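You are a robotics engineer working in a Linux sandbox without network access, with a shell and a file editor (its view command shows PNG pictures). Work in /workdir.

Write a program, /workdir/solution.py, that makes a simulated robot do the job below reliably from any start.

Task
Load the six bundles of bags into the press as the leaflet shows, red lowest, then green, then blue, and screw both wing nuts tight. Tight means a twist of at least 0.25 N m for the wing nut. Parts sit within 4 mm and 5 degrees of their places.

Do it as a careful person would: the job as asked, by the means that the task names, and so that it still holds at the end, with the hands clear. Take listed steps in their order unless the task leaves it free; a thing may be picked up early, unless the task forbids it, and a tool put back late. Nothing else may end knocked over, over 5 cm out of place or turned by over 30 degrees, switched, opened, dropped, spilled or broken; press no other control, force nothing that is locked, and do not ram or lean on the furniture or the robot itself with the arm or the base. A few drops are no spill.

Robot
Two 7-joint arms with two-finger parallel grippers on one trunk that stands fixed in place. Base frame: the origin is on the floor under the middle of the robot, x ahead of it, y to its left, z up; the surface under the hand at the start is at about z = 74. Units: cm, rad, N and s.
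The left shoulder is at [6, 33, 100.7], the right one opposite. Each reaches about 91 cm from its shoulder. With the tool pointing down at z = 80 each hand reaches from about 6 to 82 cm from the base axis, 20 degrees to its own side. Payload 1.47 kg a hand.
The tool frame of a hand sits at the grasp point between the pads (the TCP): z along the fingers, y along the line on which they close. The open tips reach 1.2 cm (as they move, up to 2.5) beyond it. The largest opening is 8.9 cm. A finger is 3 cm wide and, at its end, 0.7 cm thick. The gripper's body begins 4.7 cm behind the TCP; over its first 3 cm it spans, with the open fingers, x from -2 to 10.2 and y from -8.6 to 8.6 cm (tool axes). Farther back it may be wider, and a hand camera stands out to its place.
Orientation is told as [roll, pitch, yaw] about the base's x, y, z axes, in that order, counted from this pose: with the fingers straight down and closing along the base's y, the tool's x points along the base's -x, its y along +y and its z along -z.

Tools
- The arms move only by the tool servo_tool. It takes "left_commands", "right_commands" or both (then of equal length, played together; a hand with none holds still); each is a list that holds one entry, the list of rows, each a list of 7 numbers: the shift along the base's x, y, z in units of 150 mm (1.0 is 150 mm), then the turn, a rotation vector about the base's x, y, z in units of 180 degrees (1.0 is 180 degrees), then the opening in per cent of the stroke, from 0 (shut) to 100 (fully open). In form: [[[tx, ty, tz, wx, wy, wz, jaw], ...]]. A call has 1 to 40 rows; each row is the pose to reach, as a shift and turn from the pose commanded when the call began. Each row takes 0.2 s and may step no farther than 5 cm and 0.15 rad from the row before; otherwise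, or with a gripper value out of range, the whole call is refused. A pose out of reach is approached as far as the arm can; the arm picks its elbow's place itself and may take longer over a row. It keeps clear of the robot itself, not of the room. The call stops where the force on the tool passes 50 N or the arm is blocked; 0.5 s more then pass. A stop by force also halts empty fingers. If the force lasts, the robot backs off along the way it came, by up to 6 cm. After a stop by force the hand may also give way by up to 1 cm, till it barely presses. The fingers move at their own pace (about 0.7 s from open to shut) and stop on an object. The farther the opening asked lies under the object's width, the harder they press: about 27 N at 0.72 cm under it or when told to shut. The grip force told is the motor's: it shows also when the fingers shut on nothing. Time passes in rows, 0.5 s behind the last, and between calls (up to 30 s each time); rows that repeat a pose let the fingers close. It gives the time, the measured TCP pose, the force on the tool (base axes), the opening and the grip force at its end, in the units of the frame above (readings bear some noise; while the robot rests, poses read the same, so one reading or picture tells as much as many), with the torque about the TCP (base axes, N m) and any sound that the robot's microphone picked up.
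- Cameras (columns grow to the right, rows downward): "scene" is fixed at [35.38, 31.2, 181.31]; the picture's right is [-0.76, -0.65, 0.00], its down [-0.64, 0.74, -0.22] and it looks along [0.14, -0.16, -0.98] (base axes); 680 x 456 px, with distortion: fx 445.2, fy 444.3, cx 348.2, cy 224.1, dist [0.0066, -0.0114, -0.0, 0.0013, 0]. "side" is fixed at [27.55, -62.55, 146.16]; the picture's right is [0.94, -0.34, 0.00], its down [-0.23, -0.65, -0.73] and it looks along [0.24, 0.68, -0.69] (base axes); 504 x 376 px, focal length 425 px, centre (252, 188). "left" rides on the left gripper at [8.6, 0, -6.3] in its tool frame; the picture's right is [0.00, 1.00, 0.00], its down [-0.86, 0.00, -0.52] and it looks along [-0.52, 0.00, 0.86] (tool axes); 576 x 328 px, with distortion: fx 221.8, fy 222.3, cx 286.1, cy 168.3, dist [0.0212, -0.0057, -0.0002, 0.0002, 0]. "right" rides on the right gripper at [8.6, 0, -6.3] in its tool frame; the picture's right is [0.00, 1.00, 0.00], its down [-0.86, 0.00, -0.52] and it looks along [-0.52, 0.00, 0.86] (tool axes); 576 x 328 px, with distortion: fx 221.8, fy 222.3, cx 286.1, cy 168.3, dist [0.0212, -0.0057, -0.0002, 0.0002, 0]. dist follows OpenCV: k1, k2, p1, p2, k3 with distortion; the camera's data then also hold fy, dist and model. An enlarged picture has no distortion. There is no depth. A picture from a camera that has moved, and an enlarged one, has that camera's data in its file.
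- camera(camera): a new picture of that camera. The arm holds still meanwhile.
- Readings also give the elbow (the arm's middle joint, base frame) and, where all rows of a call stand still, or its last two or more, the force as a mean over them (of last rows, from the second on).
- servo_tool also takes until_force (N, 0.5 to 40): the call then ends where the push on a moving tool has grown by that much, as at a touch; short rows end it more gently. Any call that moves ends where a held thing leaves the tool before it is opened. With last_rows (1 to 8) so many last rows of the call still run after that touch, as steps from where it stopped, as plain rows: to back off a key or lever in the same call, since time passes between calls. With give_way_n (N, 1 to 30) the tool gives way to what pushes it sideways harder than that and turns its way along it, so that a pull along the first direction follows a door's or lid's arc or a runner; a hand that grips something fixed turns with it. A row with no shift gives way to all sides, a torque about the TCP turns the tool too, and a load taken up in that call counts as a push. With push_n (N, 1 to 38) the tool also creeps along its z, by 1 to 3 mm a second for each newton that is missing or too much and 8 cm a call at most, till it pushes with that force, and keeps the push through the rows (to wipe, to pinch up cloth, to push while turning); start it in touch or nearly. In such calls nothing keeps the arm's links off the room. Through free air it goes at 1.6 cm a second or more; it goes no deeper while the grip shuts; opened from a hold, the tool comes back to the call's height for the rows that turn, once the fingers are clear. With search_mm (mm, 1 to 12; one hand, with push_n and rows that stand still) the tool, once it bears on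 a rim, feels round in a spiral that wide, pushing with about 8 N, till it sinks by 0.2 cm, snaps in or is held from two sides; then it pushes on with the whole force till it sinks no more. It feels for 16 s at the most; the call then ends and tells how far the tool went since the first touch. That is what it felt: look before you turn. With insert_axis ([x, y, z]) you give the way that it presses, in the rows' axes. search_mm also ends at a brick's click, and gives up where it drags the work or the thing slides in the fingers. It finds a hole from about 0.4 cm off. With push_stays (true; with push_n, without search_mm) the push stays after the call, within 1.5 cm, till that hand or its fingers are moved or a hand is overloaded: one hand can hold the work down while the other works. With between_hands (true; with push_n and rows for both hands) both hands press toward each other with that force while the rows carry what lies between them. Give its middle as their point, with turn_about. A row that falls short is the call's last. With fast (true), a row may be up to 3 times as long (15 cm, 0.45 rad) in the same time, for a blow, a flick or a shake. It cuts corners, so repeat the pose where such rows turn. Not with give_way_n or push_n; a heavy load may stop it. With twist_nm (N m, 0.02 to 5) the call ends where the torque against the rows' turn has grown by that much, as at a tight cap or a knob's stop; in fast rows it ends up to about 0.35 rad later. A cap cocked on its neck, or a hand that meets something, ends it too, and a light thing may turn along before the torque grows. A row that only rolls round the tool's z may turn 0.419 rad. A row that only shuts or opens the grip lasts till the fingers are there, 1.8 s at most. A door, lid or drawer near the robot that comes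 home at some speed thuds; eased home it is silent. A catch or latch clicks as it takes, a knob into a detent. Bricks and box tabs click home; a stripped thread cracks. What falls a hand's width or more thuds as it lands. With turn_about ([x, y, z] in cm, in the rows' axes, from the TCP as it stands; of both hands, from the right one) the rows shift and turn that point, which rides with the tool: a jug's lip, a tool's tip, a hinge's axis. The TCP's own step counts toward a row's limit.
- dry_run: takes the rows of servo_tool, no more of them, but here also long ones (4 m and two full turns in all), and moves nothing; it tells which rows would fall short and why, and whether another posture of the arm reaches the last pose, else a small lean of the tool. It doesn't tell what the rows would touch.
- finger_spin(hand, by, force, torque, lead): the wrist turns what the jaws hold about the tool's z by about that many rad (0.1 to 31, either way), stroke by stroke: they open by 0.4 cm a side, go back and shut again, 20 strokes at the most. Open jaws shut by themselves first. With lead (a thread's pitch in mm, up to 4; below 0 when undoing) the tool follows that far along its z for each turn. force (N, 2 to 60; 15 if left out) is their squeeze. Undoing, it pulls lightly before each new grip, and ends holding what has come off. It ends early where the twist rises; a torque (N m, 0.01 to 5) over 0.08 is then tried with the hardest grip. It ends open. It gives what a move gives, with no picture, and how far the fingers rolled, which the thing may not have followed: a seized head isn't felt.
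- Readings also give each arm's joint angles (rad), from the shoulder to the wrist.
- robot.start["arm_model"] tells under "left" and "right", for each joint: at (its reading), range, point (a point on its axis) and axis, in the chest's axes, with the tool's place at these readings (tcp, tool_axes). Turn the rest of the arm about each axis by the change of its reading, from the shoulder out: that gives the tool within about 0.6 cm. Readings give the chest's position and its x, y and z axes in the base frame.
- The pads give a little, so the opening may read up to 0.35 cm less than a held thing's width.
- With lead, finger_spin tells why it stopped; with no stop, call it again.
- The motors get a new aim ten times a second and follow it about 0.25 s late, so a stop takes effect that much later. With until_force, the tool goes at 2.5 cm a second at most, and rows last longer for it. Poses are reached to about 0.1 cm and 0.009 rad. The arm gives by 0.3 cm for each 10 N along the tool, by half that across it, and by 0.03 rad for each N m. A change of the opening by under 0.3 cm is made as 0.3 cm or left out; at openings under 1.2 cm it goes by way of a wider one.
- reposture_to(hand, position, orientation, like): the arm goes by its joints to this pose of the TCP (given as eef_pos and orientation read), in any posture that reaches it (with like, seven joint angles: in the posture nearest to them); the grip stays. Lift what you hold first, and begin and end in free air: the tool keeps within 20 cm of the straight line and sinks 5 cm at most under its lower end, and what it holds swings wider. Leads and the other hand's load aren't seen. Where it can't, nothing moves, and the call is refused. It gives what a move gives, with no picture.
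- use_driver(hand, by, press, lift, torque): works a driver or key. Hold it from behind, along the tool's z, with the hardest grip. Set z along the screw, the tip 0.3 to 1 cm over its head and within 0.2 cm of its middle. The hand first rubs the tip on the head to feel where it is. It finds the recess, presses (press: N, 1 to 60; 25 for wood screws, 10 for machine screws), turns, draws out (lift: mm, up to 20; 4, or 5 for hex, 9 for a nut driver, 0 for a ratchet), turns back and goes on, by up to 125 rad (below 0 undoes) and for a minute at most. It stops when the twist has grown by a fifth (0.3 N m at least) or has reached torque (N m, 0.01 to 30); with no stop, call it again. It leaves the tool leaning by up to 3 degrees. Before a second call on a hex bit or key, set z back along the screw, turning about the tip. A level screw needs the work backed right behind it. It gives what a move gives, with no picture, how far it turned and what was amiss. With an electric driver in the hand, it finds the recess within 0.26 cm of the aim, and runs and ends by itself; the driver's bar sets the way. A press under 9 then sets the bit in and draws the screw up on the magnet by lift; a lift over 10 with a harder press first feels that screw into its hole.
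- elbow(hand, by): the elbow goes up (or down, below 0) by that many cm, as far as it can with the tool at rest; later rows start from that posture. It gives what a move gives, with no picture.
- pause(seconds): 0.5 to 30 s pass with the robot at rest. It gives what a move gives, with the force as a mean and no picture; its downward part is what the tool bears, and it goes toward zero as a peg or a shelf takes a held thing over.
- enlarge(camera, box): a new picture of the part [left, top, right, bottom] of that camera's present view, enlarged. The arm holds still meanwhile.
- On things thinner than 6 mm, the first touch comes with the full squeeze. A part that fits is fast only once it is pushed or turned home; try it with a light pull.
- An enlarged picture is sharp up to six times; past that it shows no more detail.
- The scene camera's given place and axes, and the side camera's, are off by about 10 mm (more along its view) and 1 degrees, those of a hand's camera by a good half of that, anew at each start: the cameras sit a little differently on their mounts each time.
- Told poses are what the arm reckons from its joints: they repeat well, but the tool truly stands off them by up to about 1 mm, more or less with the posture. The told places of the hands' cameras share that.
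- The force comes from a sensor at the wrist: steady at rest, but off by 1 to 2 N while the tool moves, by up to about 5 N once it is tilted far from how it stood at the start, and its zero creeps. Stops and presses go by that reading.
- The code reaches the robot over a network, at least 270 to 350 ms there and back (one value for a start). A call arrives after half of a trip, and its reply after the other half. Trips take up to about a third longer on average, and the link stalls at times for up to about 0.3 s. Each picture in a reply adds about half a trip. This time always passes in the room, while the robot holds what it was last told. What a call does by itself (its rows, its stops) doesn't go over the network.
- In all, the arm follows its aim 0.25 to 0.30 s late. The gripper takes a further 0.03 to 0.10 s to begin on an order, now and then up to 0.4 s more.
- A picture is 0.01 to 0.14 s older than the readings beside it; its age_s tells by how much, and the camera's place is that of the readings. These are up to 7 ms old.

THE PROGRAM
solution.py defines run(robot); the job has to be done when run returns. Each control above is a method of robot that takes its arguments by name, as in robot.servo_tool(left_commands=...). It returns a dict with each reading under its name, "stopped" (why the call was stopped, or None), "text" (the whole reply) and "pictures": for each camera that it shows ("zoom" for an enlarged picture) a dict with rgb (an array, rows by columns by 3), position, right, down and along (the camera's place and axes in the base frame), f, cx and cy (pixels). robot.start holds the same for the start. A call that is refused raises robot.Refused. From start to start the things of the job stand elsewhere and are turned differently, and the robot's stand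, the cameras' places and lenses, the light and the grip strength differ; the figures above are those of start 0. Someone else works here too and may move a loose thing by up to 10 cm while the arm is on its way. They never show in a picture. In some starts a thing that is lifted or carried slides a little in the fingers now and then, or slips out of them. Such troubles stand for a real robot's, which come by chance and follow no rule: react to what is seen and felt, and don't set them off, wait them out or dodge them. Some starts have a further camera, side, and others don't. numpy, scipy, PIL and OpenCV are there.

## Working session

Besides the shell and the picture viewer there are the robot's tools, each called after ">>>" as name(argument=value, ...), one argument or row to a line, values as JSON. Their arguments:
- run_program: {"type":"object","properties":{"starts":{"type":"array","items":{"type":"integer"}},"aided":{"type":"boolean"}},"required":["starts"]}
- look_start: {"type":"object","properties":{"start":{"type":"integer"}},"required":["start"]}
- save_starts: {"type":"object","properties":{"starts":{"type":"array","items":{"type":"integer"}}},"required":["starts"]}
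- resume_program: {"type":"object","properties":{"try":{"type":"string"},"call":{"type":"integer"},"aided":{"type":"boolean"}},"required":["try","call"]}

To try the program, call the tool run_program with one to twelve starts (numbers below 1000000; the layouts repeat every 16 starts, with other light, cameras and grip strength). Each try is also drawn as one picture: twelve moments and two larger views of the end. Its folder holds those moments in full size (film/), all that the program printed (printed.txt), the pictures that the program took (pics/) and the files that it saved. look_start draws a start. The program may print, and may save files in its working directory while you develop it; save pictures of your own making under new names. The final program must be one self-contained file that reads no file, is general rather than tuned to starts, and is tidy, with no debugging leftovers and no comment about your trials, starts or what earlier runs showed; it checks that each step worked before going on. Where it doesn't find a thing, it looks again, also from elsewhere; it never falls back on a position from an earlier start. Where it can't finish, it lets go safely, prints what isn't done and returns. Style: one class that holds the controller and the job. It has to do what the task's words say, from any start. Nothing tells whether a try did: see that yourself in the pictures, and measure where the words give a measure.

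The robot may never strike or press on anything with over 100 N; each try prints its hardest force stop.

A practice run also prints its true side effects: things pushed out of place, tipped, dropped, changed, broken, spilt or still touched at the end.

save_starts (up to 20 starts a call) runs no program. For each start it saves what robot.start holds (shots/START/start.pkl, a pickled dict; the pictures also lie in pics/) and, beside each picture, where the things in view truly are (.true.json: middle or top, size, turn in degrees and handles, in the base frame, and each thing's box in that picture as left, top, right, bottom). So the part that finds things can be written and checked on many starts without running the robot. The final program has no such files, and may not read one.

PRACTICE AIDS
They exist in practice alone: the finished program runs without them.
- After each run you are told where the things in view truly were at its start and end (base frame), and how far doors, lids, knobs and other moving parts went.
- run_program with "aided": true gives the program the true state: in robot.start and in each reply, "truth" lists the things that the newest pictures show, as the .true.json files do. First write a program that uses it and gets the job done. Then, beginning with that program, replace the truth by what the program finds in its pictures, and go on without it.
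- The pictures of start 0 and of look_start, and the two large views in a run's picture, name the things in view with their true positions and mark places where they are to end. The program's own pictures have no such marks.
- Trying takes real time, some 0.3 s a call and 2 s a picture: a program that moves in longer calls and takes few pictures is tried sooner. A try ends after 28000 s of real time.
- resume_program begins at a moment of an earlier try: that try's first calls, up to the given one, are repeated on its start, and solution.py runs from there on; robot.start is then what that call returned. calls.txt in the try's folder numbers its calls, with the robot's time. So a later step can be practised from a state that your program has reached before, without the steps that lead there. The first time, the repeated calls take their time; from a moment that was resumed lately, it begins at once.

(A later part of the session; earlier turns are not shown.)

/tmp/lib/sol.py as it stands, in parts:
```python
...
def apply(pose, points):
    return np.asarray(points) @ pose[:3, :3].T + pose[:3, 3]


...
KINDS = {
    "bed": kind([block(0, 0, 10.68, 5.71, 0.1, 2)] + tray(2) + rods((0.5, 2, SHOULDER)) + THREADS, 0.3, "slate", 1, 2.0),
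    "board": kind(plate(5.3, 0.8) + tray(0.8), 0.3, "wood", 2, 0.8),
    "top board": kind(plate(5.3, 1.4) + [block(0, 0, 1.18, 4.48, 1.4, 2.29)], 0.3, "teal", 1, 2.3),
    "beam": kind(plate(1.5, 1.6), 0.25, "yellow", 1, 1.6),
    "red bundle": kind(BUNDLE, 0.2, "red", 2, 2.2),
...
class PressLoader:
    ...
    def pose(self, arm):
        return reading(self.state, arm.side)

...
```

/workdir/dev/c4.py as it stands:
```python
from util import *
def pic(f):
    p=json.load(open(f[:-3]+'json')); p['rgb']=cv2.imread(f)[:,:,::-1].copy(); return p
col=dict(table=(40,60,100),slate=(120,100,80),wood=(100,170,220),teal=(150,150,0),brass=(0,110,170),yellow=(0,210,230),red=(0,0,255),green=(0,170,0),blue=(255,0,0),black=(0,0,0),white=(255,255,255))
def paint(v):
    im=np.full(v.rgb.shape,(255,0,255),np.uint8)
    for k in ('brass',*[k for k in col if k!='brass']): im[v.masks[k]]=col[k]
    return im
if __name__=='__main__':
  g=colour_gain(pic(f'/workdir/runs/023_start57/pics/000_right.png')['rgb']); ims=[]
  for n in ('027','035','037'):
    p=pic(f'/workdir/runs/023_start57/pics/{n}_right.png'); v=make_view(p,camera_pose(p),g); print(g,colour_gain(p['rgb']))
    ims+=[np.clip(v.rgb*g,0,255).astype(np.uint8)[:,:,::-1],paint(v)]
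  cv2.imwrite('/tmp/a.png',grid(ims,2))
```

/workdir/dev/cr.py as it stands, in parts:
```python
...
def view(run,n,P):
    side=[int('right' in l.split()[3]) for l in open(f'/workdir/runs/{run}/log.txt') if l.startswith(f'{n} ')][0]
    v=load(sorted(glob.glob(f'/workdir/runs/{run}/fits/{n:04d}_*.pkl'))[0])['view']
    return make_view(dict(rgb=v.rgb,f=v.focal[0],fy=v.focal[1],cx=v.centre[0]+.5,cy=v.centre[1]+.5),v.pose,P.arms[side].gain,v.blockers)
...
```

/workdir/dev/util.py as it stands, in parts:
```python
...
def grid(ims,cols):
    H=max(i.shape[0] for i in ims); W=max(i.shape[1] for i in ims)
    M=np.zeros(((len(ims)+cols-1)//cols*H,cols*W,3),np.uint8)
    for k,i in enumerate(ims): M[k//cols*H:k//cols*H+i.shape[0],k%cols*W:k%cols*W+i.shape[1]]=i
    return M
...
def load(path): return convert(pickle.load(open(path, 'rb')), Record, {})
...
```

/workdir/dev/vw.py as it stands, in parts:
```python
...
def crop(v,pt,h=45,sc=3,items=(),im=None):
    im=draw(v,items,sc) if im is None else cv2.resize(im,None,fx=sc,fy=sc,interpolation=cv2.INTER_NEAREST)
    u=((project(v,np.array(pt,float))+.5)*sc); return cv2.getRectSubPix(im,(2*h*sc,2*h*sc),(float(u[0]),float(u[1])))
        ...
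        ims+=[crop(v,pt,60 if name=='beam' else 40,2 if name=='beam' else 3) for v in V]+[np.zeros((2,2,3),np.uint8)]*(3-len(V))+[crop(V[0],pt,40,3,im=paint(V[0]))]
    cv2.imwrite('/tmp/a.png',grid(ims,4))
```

```bash
cd /workdir/dev; cat > q10.py <<'E'
from vw import *
import os
run=sys.argv[1]; ims=[]
for n in map(int,sys.argv[2:]):
    F=[load(f) for f in sorted(glob.glob(f'/workdir/runs/{run}/fits/{n:04d}_*.pkl'),key=lambda f:int(f[:-4].split('_')[-1]))]
    b=max(F,key=lambda f:f['result'].support*f['result'].points**.3); sh=KINDS[b['name']].shape; v=b['view']; r=b['result']
    print(n,[(round(f['result'].support,2),f['result'].points,f['result'].pose[2,:3].round(2).tolist()) for f in F[:5]])
    pt=apply(r.pose,sh.middle); h=int(1.3*sh.radius*v.focal[0]/np.linalg.norm(pt-v.pose[:3,3]))
    for items in ((),[(sh,r.pose)]):
        im=cv2.resize(crop(v,pt,h,3,items),(200,200),interpolation=cv2.INTER_AREA); cv2.putText(im,str(n),(2,14),0,.5,(255,255,255)); ims.append(im)
cv2.imwrite('/tmp/a.png',grid(ims,6))
E
W=170 ./lg 027_start67 655 756 | grep -E "MISHAP|gap=[0-5].* g=[1-9][0-9]|left the" | cut -c1-130 | head -30; ls ../runs/027_start67/fits | cut -c1-4 | uniq | awk '$1>625' | tr '\n' ' '; python q10.py 027_start67 633 636 648 654 660
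```

```text
## MISHAP the nut has rolled
## MISHAP the nut has rolled
676 t=1530.8 r p=[ 87.77 -29.23 76.81] F=[ 0.1 -0.3 -0.4] T=[ 0.04 -0.02 0.02] gap=4.83 g=26.4
677 t=1532.4 r p=[ 87.78 -29.16 78.1 ] F=[ 0. 0. -0.4] T=[ 0. -0.03 -0.02] gap=3.83 g=0.1 STOP stopped in row 3 (right hand): the 
## MISHAP stopped in row 3 (right hand): the held thing left the tool; the commanded pose is now the measured one
691 t=1571.7 r p=[ 88.48 -28.68 77.22] F=[-0.5 0. 1.8] T=[ 0.01 -0.01 -0.01] gap=1.19 g=17.1
692 t=1573.2 r p=[ 88.48 -28.68 77.22] F=[ 0.9 0.1 -0.4] T=[-0.01 -0.05 -0.02] gap=1.19 g=16.8
693 {until_force: 6} t=1576.1 r p=[ 83.49 -29.17 77.28] F=[ 0.5 -0.1 -1.5] T=[ 0.04 -0.04 0.01] gap=1.19 g=17.4
706 t=1615.8 r p=[ 83.78 -28.37 77.14] F=[ 0.8 -1. 0.9] T=[ 0. -0.04 0.01] gap=1.19 g=17.8
707 t=1617.2 r p=[ 83.74 -28.34 77.17] F=[ 0.2 0.1 -1.2] T=[ 0. -0.04 -0.01] gap=1.19 g=17.5
708 {until_force: 6} t=1623.1 r p=[ 76.86 -38.22 77.21] F=[ 0.4 0. -1.5] T=[ 0.02 -0.05 -0.01] gap=1.19 g=17.3
## MISHAP the nut is not in the fingers
## MISHAP the nut has rolled
742 t=1718.5 r p=[ 77.82 -37.3 77.36] F=[-0.2 0.2 1.5] T=[-0.01 0. -0.02] gap=3.83 g=1.1 STOP stopped in row 2 (right hand): the h
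## MISHAP stopped in row 2 (right hand): the held thing left the tool; the commanded pose is now the measured one
## MISHAP the nut has rolled
0629 0633 0636 0644 0648 0654 0660 0666 0672 0675 0684 0688 0699 0703 0714 0718 0721 0729 0733 0738 0741 0749 0753 633 [(np.float64(0.59), 250, [0.0, 1.0, -0.0]), (np.float64(0.43), 263, [-0.31, 0.95, -0.0]), (np.float64(0.9), 264, [0.31, 0.95, -0.0]), (np.float64(0.49), 245, [0.0, 0.85, -0.53])]
636 [(np.float64(0.58), 262, [0.0, 1.0, 0.0]), (np.float64(0.54), 259, [-0.31, 0.95, 0.0]), (np.float64(0.77), 259, [0.31, 0.95, -0.0]), (np.float64(0.43), 249, [-0.0, 0.85, -0.53])]
648 [(np.float64(0.96), 224, [0.0, 1.0, 0.0]), (np.float64(0.76), 249, [-0.31, 0.95, 0.0]), (np.float64(0.88), 249, [0.31, 0.95, 0.0]), (np.float64(0.6), 236, [0.0, 0.85, -0.53])]
654 [(np.float64(0.53), 250, [0.0, 1.0, -0.0]), (np.float64(0.42), 260, [-0.31, 0.95, -0.0]), (np.float64(0.86), 263, [0.31, 0.95, -0.0]), (np.float64(0.41), 243, [-0.0, 0.85, -0.53])]
660 [(np.float64(0.94), 224, [0.0, 1.0, 0.0]), (np.float64(0.73), 249, [-0.31, 0.95, 0.0]), (np.float64(0.91), 249, [0.31, 0.95, 0.0]), (np.float64(0.56), 236, [-0.0, 0.85, -0.53])]
```

View /tmp/a.png

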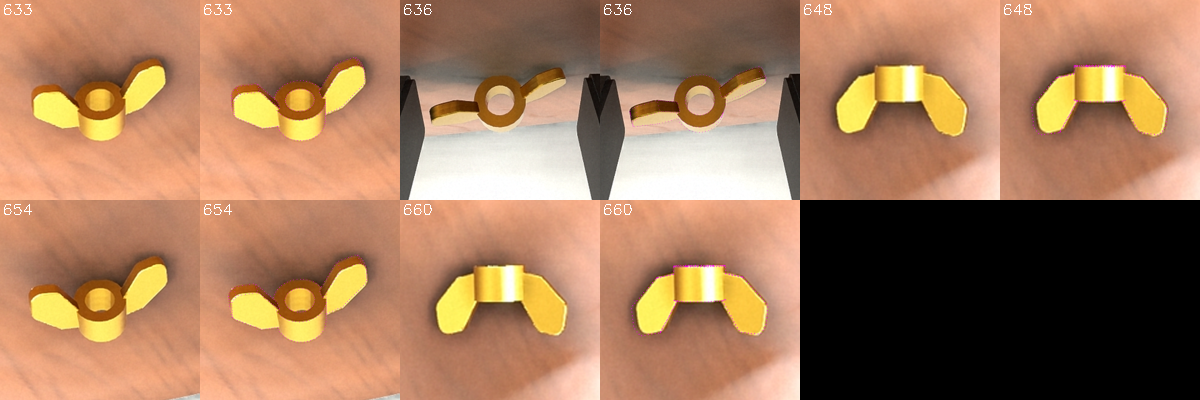

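```bash
cd /workdir; wc -l src/*.py; cat dev/build.sh; ls runs | tail -20
```

```text
   279 src/a_geom.py
   188 src/b_parts.py
   101 src/c_arm.py
   228 src/d_see.py
   508 src/e_base.py
   239 src/f_plan.py
   253 src/g_carry.py
   102 src/h_nuts.py
   118 src/i_job.py
  2016 total
#!/bin/bash
# build.sh [extra dev files...]: concatenates src/*.py (+ extras) into solution.py and /tmp/lib/sol.py
cd /workdir; mkdir -p /tmp/lib; cat src/*.py > /tmp/lib/sol.py; cat src/*.py "$@" > solution.py; python -m py_compile solution.py && rm -rf __pycache__ && wc -l solution.py
023_start56
023_start57
026_start48
026_start57
026_start58
026_start59
026_start60
026_start61
026_start62
026_start63
026_start64
026_start68
027_start65
027_start66
027_start67
027_start69
027_start70
027_start71
027_start73
027_start79
```

```bash
cd /workdir; cat src/a_geom.py src/b_parts.py
```

```text
"""Load the bag press as its leaflet shows and screw both wing nuts tight.

Every part has a small solid model. The hand cameras, calibrated on the press bed, find the parts by
colour and measure them by fitting the models' edges, on the table and again in the fingers. Grasps
and arm postures are chosen against a model of the room, and every contact is made under a force limit.
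Units: cm, rad, N, N m. Poses are 4 x 4 matrices in the base frame.
"""
from contextlib import suppress
from functools import lru_cache, partial
from itertools import islice, product

import cv2
import numpy as np
from scipy import ndimage
from scipy.optimize import least_squares
from scipy.spatial.transform import Rotation

UP = np.array([0.0, 0.0, 1.0])
DEG = np.pi / 180


class Record:
    """A few named values."""

    def __init__(self, **values):
        vars(self).update(values)


# ---------------------------------------------------------------- poses

def frame(position=(0, 0, 0), axes=None):
    pose = np.eye(4)
    pose[:3, 3] = position
    if axes is not None:
        pose[:3, :3] = axes
    return pose


def turn(vector):
    return cv2.Rodrigues(np.asarray(vector, float))[0]


def turn_of(axes):
    return Rotation.from_matrix(axes).as_rotvec()


def flat(x, y, z, yaw=0.0):
    return frame((x, y, z), turn(UP * yaw))


def inverse(pose):
    return frame(-pose[:3, :3].T @ pose[:3, 3], pose[:3, :3].T)


def apply(pose, points):
    return np.asarray(points) @ pose[:3, :3].T + pose[:3, 3]


def shifted(pose, shift):
    return frame(pose[:3, 3] + shift, pose[:3, :3])


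def turned(pose, vector, pivot):
    axes = turn(vector)
    return frame(pivot + axes @ (pose[:3, 3] - pivot), axes @ pose[:3, :3])


def apart(a, b, shape):
    """How far the points of a shape move, at the most, between two poses."""
    return np.linalg.norm(apply(a, shape.points) - apply(b, shape.points), axis=1).max()


def bearing(vector):
    return np.arctan2(vector[1], vector[0])


def heading(angle):
    return np.array([np.cos(angle), np.sin(angle), 0.0])


def wrap(angle, period=2 * np.pi):
    return (angle + period / 2) % period - period / 2


def tool_axes(side, lean=0.0):
    """Tool axes with the camera toward the bearing `side` and the fingers leaning that way."""
    z = heading(side) * np.sin(lean) - UP * np.cos(lean)
    x = heading(side) * np.cos(lean) + UP * np.sin(lean)
    return np.c_[x, np.cross(z, x), z]


# ---------------------------------------------------------------- solid models

def prism(outline, low, high, place=None, smooth=False, solid=True):
    """A convex outline (counter-clockwise) drawn out along z; if not solid, just the rims of a hole."""
    a = np.array(outline, float)
    b, count = np.roll(a, -1, 0), len(a)
    side = np.c_[(b - a)[:, 1], (a - b)[:, 0], np.zeros(count)]
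    side /= np.linalg.norm(side, axis=1)[:, None]
    up = np.tile(UP, (count, 1))
    a0, a1, b0, b1 = (np.c_[ring, np.full(count, z)] for ring in (a, b) for z in (low, high))
    piece = Record(start=np.r_[a1, a0, a0], end=np.r_[b1, b0, a1], face1=np.r_[up, -up, side],
                   face2=np.r_[side, side, np.roll(side, 1, 0)] if solid else np.r_[up, -up, side],
                   sharp=np.r_[np.ones(2 * count, bool), np.full(count, not smooth)], solid=solid,
                   normals=np.r_[side, [UP, -UP]], anchors=np.r_[a0, a1[:1], a0[:1]])
    if place is not None:
        for name in ("start", "end", "anchors"):
            setattr(piece, name, apply(place, getattr(piece, name)))
        for name in ("face1", "face2", "normals"):
            setattr(piece, name, getattr(piece, name) @ place[:3, :3].T)
    return piece


def block(x, y, half_x, half_y, low, high, place=None):
    return prism([(x - half_x, y - half_y), (x + half_x, y - half_y), (x + half_x, y + half_y),
                  (x - half_x, y + half_y)], low, high, place)


def cylinder(x, y, radius, low, high, solid=True, sides=32):
    angles = np.arange(sides) * 2 * np.pi / sides
    return prism(np.c_[x + radius * np.cos(angles), y + radius * np.sin(angles)], low, high, None, True, solid)


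def model(pieces, spacing):
    """Points along all edges, and the bounding planes of all solid pieces."""
    def joined(name):
        return np.concatenate([getattr(piece, name) for piece in pieces])

    start, span = joined("start"), joined("end") - joined("start")
    length = np.linalg.norm(span, axis=1)
    counts = np.maximum(1, np.round(length / spacing).astype(int))
    edge = np.repeat(np.arange(len(start)), counts)
    share = np.concatenate([(np.arange(count) + 0.5) / count for count in counts])
    solids = [piece for piece in pieces if piece.solid]
    return Record(points=start[edge] + span[edge] * share[:, None], tangents=(span / length[:, None])[edge],
                  face1=joined("face1")[edge], face2=joined("face2")[edge], sharp=joined("sharp")[edge],
                  hulls=[piece.start for piece in solids], middle=(start.min(0) + start.max(0)) / 2,
                  size=np.ptp(start, axis=0), radius=np.linalg.norm(np.ptp(start, axis=0)) / 2,
                  normals=np.concatenate([piece.normals for piece in solids]),
                  offsets=np.concatenate([(piece.normals * piece.anchors).sum(1) for piece in solids]),
                  firsts=np.cumsum([0] + [len(piece.normals) for piece in solids[:-1]]))


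def distances(shape, points):
    """How far each point is outside the shape, at least; negative inside."""
    return np.maximum.reduceat(points @ shape.normals.T - shape.offsets, shape.firsts, axis=1).min(1)


def near_box(shape, points, margin):
    return (np.abs(points - shape.middle) < shape.size / 2 + margin).all(-1)


def hidden(shape, points, eye):
    """Which of the points the shape hides from the eye."""
    rate = (eye - points) @ shape.normals.T
    rate[np.abs(rate) < 1e-9] = 1e-9
    crossing = (shape.offsets - 0.015 - points @ shape.normals.T) / rate
    enter = np.maximum.reduceat(np.where(rate < 0, crossing, 0), shape.firsts, axis=1)
    leave = np.minimum.reduceat(np.where(rate > 0, crossing, 1), shape.firsts, axis=1)
    return (np.maximum(enter, 0) < np.minimum(leave, 1)).any(1)


# ---------------------------------------------------------------- measuring in pictures

def project(view, points):
    local = apply(inverse(view.pose), points)
    return local[..., :2] / np.maximum(local[..., 2:], 1e-3) * view.focal + view.centre


def in_sight(view, points, blockers):
    """Which points lie within the picture and behind none of the (shape, pose) blockers."""
    pixels = project(view, points)
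    seen = ((pixels > 3) & (pixels < np.array(view.rgb.shape[1::-1]) - 4)).all(1)
    for shape, pose in blockers:
        back = inverse(pose)
        seen[seen] = ~hidden(shape, apply(back, points[seen]), apply(back, view.pose[:3, 3]))
    return seen


def outline_in_view(view, shape, pose, axes, blockers):
    """The visible edge points, and how they move across their edges with the part's pose."""
    sight = apply(inverse(pose), view.pose[:3, 3]) - shape.points
    front1, front2 = (sight * shape.face1).sum(1) > 0, (sight * shape.face2).sum(1) > 0
    chosen = np.flatnonzero(np.where(shape.sharp, front1 | front2, front1 ^ front2))
    chosen = chosen[in_sight(view, apply(pose, shape.points[chosen]), [(shape, pose), *view.blockers, *blockers])]
    world = apply(pose, shape.points[chosen])
    pixels = project(view, world)
    along = project(view, world + 0.02 * shape.tangents[chosen] @ pose[:3, :3].T) - pixels
    along /= np.linalg.norm(along, axis=1)[:, None] + 1e-12
    across = np.c_[-along[:, 1], along[:, 0]]
    local = apply(inverse(view.pose), world)
    gain = across * view.focal / local[:, 2:]
    gain = np.c_[gain, -(gain * local[:, :2]).sum(1) / local[:, 2]]
    pull = gain @ view.pose[:3, :3].T
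    slopes = np.c_[pull @ axes, np.cross(world - apply(pose, shape.middle), pull) @ axes]
    return Record(view=view, pixels=pixels, along=along, across=across, slopes=slopes)


def edge_profiles(outline, stride, reach):
    """Colour contrast across each edge point, at 2 * reach + 1 places that lie `stride` pixels apart."""
    image = cv2.GaussianBlur(outline.view.rgb.astype(np.float32), (0, 0), max(0.8, 0.7 * stride))
    steps = np.arange(-reach - 1, reach + 2)[:, None] * stride
    colours = 0
    for side in (-1.5, 0, 1.5):
        at = (outline.pixels + side * outline.along)[:, None] + outline.across[:, None] * steps
        colours = colours + cv2.remap(image, at.astype(np.float32), None, cv2.INTER_CUBIC,
                                      borderMode=cv2.BORDER_REPLICATE) / 3
    contrast = np.linalg.norm(colours[:, 2:] - colours[:, :-2], axis=2) / min(1.0, stride)
    peaks = contrast == ndimage.maximum_filter1d(contrast, 3, axis=1)
    peaks[:, [0, -1]] = False
    return contrast, np.where(peaks & (contrast > 6), contrast / (contrast + 20), 0)


def search_edges(outlines, spread):
    """The step, within the spread, that lays most of the model's edges on edges of the pictures."""
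    reach, tables, slopes = 40, [], []
    for outline in outlines:
        stride = max(0.7, 2.2 * np.median(np.linalg.norm(outline.slopes * spread, axis=1)) / reach)
        tables.append(edge_profiles(outline, stride, reach)[1])
        slopes.append(outline.slopes * spread / stride)
    random = np.random.default_rng(0)
    some = random.permutation(sum(map(len, tables)))[:700]
    table, slopes = np.concatenate(tables)[some], np.concatenate(slopes)[some].astype(np.float32)
    steps = random.normal(0, 0.8, (3000, len(spread)))
    steps[0] = 0
    scale = np.median(np.linalg.norm(slopes, axis=1)) + 1e-6
    for width in (4, 3, 2, 1.5, 1.2, 1):
        bell = -0.5 * (np.arange(-10, 11) / width) ** 2
        soft = np.exp(ndimage.grey_dilation(np.log(table + 1e-6), structure=bell[None]))
        soft[:, 0] = soft[:, -1] = soft.mean(1)
        places = np.clip(np.rint(steps.astype(np.float32) @ slopes.T).astype(int) + reach, 0, 2 * reach)
        scores = soft[np.arange(len(soft)), places].mean(1) - 0.003 * (steps ** 2).sum(1)
        best = steps[np.argsort(-scores)[:60]]
        steps = np.r_[best, np.repeat(best, 25, 0) + random.normal(0, 0.7 * width / scale, (1500, len(spread)))]
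    return best[0] * spread


def settle_edges(outlines, spread, so_far, width):
    """A robust least-squares step onto the nearest edges, and the share of points that then lie on one."""
    misses, weights, slopes = [], [], []
    for outline in outlines:
        grain = max(1.0, outline.view.focal[0] / 600)
        reach, rows = int(2 * width * grain) + 2, np.arange(len(outline.pixels))
        contrast, peaks = edge_profiles(outline, 0.5, reach)
        liking = peaks * np.exp(-0.5 * (np.arange(-reach, reach + 1) / (0.6 * reach)) ** 2)
        at = np.clip(liking.argmax(1), 1, 2 * reach - 1)
        before, here, after = (contrast[rows, at + k] for k in (-1, 0, 1))
        fraction = np.clip(0.5 * (before - after) / np.minimum(before - 2 * here + after, -1e-6), -0.5, 0.5)
        misses.append(0.5 * (at - reach + fraction) / grain)
        weights.append(peaks[rows, at])
        slopes.append(outline.slopes * spread / grain)
    miss, weight, slope = map(np.concatenate, (misses, weights, slopes))
    step = np.zeros(len(spread))
    for _ in range(6):
        trust = weight / (1 + ((miss - slope @ step) / (0.5 * width)) ** 2) ** 2
        step = np.linalg.solve(slope.T @ (slope * trust[:, None]) + np.eye(len(spread)),
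                               slope.T @ (trust * miss) - so_far / spread)
    return step * spread, np.mean((np.abs(miss - slope @ step) < 1.2) & (weight > 0))


def fit(views, shape, pose, spread, axes=np.eye(3), blockers=(), searches=(1, 0.3)):
    """Fit a part's pose to the edges in the views. Its support is the share of its edges that are found.

    The spread tells how far off the three shifts and three turns, along `axes`, may be.
    """
    spread, so_far, support, points = np.array(spread, float), np.zeros(6), 0.0, 0
    for share, width in [(share, None) for share in searches] + [(None, width) for width in (3, 2, 1.5)]:
        outlines = [outline_in_view(view, shape, pose, axes, blockers) for view in views]
        outlines = [outline for outline in outlines if len(outline.pixels) > 10]
        points = sum(len(outline.pixels) for outline in outlines)
        if not outlines:
            return Record(pose=pose, support=0.0, points=0)
        if share:
            step = search_edges(outlines, spread * share)
        else:
            step, support = settle_edges(outlines, spread, so_far, width)
        so_far += step
        pose = shifted(turned(pose, axes @ step[3:], apply(pose, shape.middle)), axes @ step[:3])
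    return Record(pose=pose, support=support, points=points)


# ---------------------------------------------------------------- the parts and the gripper

TABLE = 74.0
ROD = 8.8               # from the middle of the bed to each rod
ROD_TOP = 18.2
SHOULDER = 13.27        # where a rod's thread ends and its shank begins
NOSE = 0.21             # length of a rod's thin end
POCKET = 3.65           # from the middle of a tray to the middle of each bundle
PEG = 1.8               # how high the pegs on the strip hold the washers
WING = [(0.8, 0.25), (1.58, 0.42), (2.46, 1.42), (2.37, 2.14), (2.14, 2.42), (1.43, 2.33), (0.8, 1.2)]
WING_DOWN = 18 * DEG    # how far a nut on its side can roll
NOSE_DOWN = 32 * DEG    # and how far it can nod onto both wing tips
ALONG_Y = frame(axes=turn([np.pi / 2, 0, 0]))                   # outlines in x and z
ALONG_X = frame(axes=[[0, 0, 1], [1, 0, 0], [0, 1, 0]])         # outlines in y and z
OPEN = 8.88
HOVER = 8.0             # from this far above its place a hand looks and then feels its way down
UPRIGHT = np.eye(4)
ON_ITS_SIDE = {"nut": frame((0, 1.2, 0.95)) @ ALONG_Y, "buffer": frame((0, 0.9, 1.3)) @ ALONG_Y}
NUT_RESTS = [*(ON_ITS_SIDE["nut"] @ flat(0, 0, 0, roll) for roll in (0, -WING_DOWN, WING_DOWN)),
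             frame(UP * 0.95 * np.cos(NOSE_DOWN), turn([NOSE_DOWN, 0, 0])) @ frame((0, 1.2, 0)) @ ALONG_Y]


def tray(floor):
    """The rib and the fences that hold two bundles."""
    pieces = [block(0, 0, 0.975, 5.18, floor, floor + 0.87)]
    for sign in (-1, 1):
        pieces += [block(sign * 6.43, 0, 0.14, 5.19, floor, floor + 0.35),
                   block(0, sign * 5.05, 6.29, 0.14, floor, floor + 0.35)]
    return pieces


def plate(half_width, height):
    return [block(0, 0, 10.5, half_width, 0, height)] + [cylinder(x, 0, 0.6, 0, height, False) for x in (-ROD, ROD)]


def ring(radius, bore, height):
    return [cylinder(0, 0, radius, 0, height, sides=48), cylinder(0, 0, bore, 0, height, False)]


def rods(*spans):
    return [cylinder(x, 0, radius, low, high, sides=16) for x in (-ROD, ROD) for radius, low, high in spans]


def kind(pieces, spacing, colour, count, level):
    """`level` is the height of the face that bears the next part."""
    return Record(shape=model(pieces, spacing), colour=colour, count=count, level=level)


THREADS = rods((0.5, SHOULDER, ROD_TOP - NOSE), (0.405, ROD_TOP - NOSE, ROD_TOP))
ROD_ENDS = model(THREADS, 0.1)
BUNDLE = [block(0, 0, 2.48, 4.75, 0, 2.2), block(0, 0, 1.25, 4.755, 0, 2.205)]
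KINDS = {
    "bed": kind([block(0, 0, 10.68, 5.71, 0.1, 2)] + tray(2) + rods((0.5, 2, SHOULDER)) + THREADS, 0.3, "slate", 1, 2.0),
    "board": kind(plate(5.3, 0.8) + tray(0.8), 0.3, "wood", 2, 0.8),
    "top board": kind(plate(5.3, 1.4) + [block(0, 0, 1.18, 4.48, 1.4, 2.29)], 0.3, "teal", 1, 2.3),
    "beam": kind(plate(1.5, 1.6), 0.25, "yellow", 1, 1.6),
    "red bundle": kind(BUNDLE, 0.2, "red", 2, 2.2),
    "green bundle": kind(BUNDLE, 0.2, "green", 2, 2.2),
    "blue bundle": kind(BUNDLE, 0.2, "blue", 2, 2.2),
    "strip": kind([block(0, 0, 12.5, 1.95, 0, 0.4)] + [cylinder(x, 0, 0.4, 0.4, 2.6, sides=6) for x in (-10, -4, 4, 10)],
                  0.3, "wood", 1, 0.4),
    "buffer": kind(ring(1.3, 0.56, 1.8), 0.15, "black", 2, 1.8),
    "washer": kind(ring(1.5, 0.55, 0.3), 0.15, "white", 2, 0.3),
    "nut": kind(ring(0.95, 0.535, 1.2) + [prism(WING, -0.19, 0.19, flat(0, 0, 0, yaw) @ ALONG_Y) for yaw in (0, np.pi)],
                0.12, "brass", 2, 1.2),
}


def layers():
    """The press from the bed up: each layer's kind of part and its seats in the bed's frame."""
    level, found = KINDS["bed"].level, []
    for name, spacing in (("red bundle", POCKET), ("board", 0), ("green bundle", POCKET), ("board", 0), ("blue bundle", POCKET),
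                          ("top board", 0), ("beam", 0), ("buffer", ROD), ("washer", ROD), ("nut", ROD)):
        found.append(Record(name=name, seats=[flat(x, 0, level) for x in sorted({-spacing, spacing})]))
        level += KINDS[name].level
    return found


LAYERS = layers()
LET_GO = {"buffer": ROD_TOP - 1.5, "washer": ROD_TOP - 1.5, "nut": ROD_TOP - 0.95}      # heights on the rod


def hold(height, width, depth, sides, offsets=(0,), leans=(-37, -20, 0, 20, 31, 40, 47, 53), squeeze=1.0, below=0.0):
    """How a part is held: the pads meet it `below` this height on its axis, reach `depth` lower and close in by `squeeze`.

    The camera may stand at any of the `sides` (degrees from the part's x), the hold be offset that way.
    """
    return Record(point=UP * height, width=width, depth=depth, sides=np.array(sides) * DEG, offsets=offsets,
                  leans=np.array(leans) * DEG, squeeze=squeeze, below=below)


HOLDS = {               # by colour, and by how the part rests
    **{(colour, "upright"): hold(1.75, 4.96, 0.7, (90, 270), (-3, -1.5, 0, 1.5, 3)) for colour in ("red", "green", "blue")},
    ("wood", "upright"): hold(1.3, 1.95, 0.42, (90, 270), (-1.5, 0, 1.5)),
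    ("teal", "upright"): hold(1.9, 2.36, 0.42, (90, 270), (-1.5, 0, 1.5)),
    ("yellow", "upright"): hold(0.95, 3.0, 0.7, (0, 180), (-3, -1.5, 0, 1.5, 3)),
    ("black", "upright"): hold(1.1, 2.6, 0.75, range(0, 360, 20), squeeze=0.4),
    ("black", "lying"): hold(1.0, 2.6, 0.9, (90, 270), (-0.5, 0, 0.5), squeeze=0.42),
    ("white", "upright"): hold(0.15, 3.0, 0.55, range(0, 360, 20)),
    ("brass", "upright"): hold(0.7, 1.9, 0.6, (-12, 0, 12, 168, 180, 192)),
    ("brass", "lying"): hold(1.42, 4.92, 0.7, (90, 270), (-0.5, 0, 0.5)),
    ("brass", "rolled"): hold(1.55, 4.8, 0.5, (90, 270), leans=(-31, -20, 0, 20, 31, 40), below=0.52),
}


def lies(pose):
    return pose[2, 2] < 0.5


def askew(name, pose):
    """Whether a part stands on its edge or leans so steeply that it has to be pushed over."""
    return pose[2, 2] < 0.87 and not (name in ON_ITS_SIDE and lies(pose))


def roll_of(pose):
    """How far a part on its side has rolled about its axis."""
    return np.arctan2(pose[2, 0], pose[2, 1]) if lies(pose) else 0.0


def underside(name, pose):
    return apply(pose, KINDS[name].shape.points)[:, 2].min()


def floor_under(name, pose):
    """The height of what a part rests on. Under a washer on its peg there is room."""
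    lowest = underside(name, pose)
    return TABLE if name == "washer" and abs(lowest - TABLE - PEG) < 0.2 else max(TABLE, lowest)


def likely_rests(name, pose):
    """The poses that a part may have at this place."""
    if name != "nut" or not lies(pose):
        return [pose]
    place = flat(*apply(pose, UP * 1.2)[:2], floor_under(name, pose), bearing(pose[:3, 0]))
    return [place @ rest for rest in NUT_RESTS]


def hold_for(name, pose):
    rolled = name == "nut" and abs(roll_of(pose)) > WING_DOWN / 2
    return HOLDS[KINDS[name].colour, "rolled" if rolled else "lying" if lies(pose) else "upright"]


def is_round(name, lying=False):
    return name in ("buffer", "washer") and not lying


def tip(gap):
    """How far the fingertips reach beyond the tool's origin at this opening."""
    return np.sqrt(5.47 ** 2 - ((gap - 1.7) / 2) ** 2) - 2.93


@lru_cache
def gripper(gap):
    """The fingers and the body of a gripper at this opening, in the tool's frame."""
    end, inner = tip(gap), gap / 2
    knuckle = np.interp(gap, (0, 2, 5.5, OPEN), (5.1, 6.05, 7.35, 8.55))
    height = np.interp(gap, (0, 2, 5.5, OPEN), (-3.9, -4.1, -5.15, -6.75))
    links = [(1, -8), (4.5, -9), (knuckle, height - 1.2), (knuckle, height), (inner + 1.4, end - 3.8), (inner, end - 4.2)]
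    fingers, linkage = [], []
    for side in (np.eye(4), flat(0, 0, 0, np.pi)):
        fingers += [block(0, inner + 0.35, 1.5, 0.35, end - 4.2, end, side),
                    block(0, inner + 1.05, 0.8, 0.35, end - 4.2, end - 0.8, side)]
        linkage.append(prism(links, -1.4, 1.4, side @ ALONG_X))
    body = [prism([(-3.7, -15), (3.7, -15), (2.2, -4.7), (-2.2, -4.7)], -5, 5, ALONG_Y),
            prism([(3.6, -13.2), (10.9, -8.8), (9.5, -6.4), (7.3, -7.8), (3.6, -11.8)], -1.3, 1.3, ALONG_Y),
            block(-4.4, 0, 1.2, 1.6, -12.1, -8.1)]
    return Record(fingers=model(fingers, 0.4), body=model(body + linkage, 0.8), in_view=model(fingers + linkage, 5))


def fingertips_on(point, axes, opening):
    """The hand pose at which the lowest part of the fingertips is at this point."""
    return frame(point - axes @ (-1.5 * np.sign(axes[2, 0].round(1)), 0, tip(opening)), axes)


def grasps(name, pose):
    """The hand poses that hold a part at this pose, and their costs. A leaning hand holds with the pads' corners."""
    how, hands, costs = hold_for(name, pose), [], []
    point, tilt = apply(pose, how.point) - UP * how.below, np.cross(UP, pose[:3, 2]) * (not lies(pose))
    depth = min(how.depth, point[2] - floor_under(name, pose) + 0.07)
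    for side, lean, offset in product(how.sides + bearing(pose[:3, 0]), how.leans, how.offsets):
        slope, axes = abs(np.sin(lean)), tool_axes(side, lean)
        from_edge = min(1.5, 0.45 * depth / max(slope, 1e-6))
        contact = (np.sign(lean) * (from_edge - 1.5), 0, tip(how.width) - (depth - from_edge * slope) / np.cos(lean))
        hands.append(turned(frame(point + offset * heading(side) - axes @ contact, axes), tilt, point))
        costs.append(1.5 * lean ** 2 + 0.15 * abs(offset))
    return np.array(hands), np.array(costs)
```

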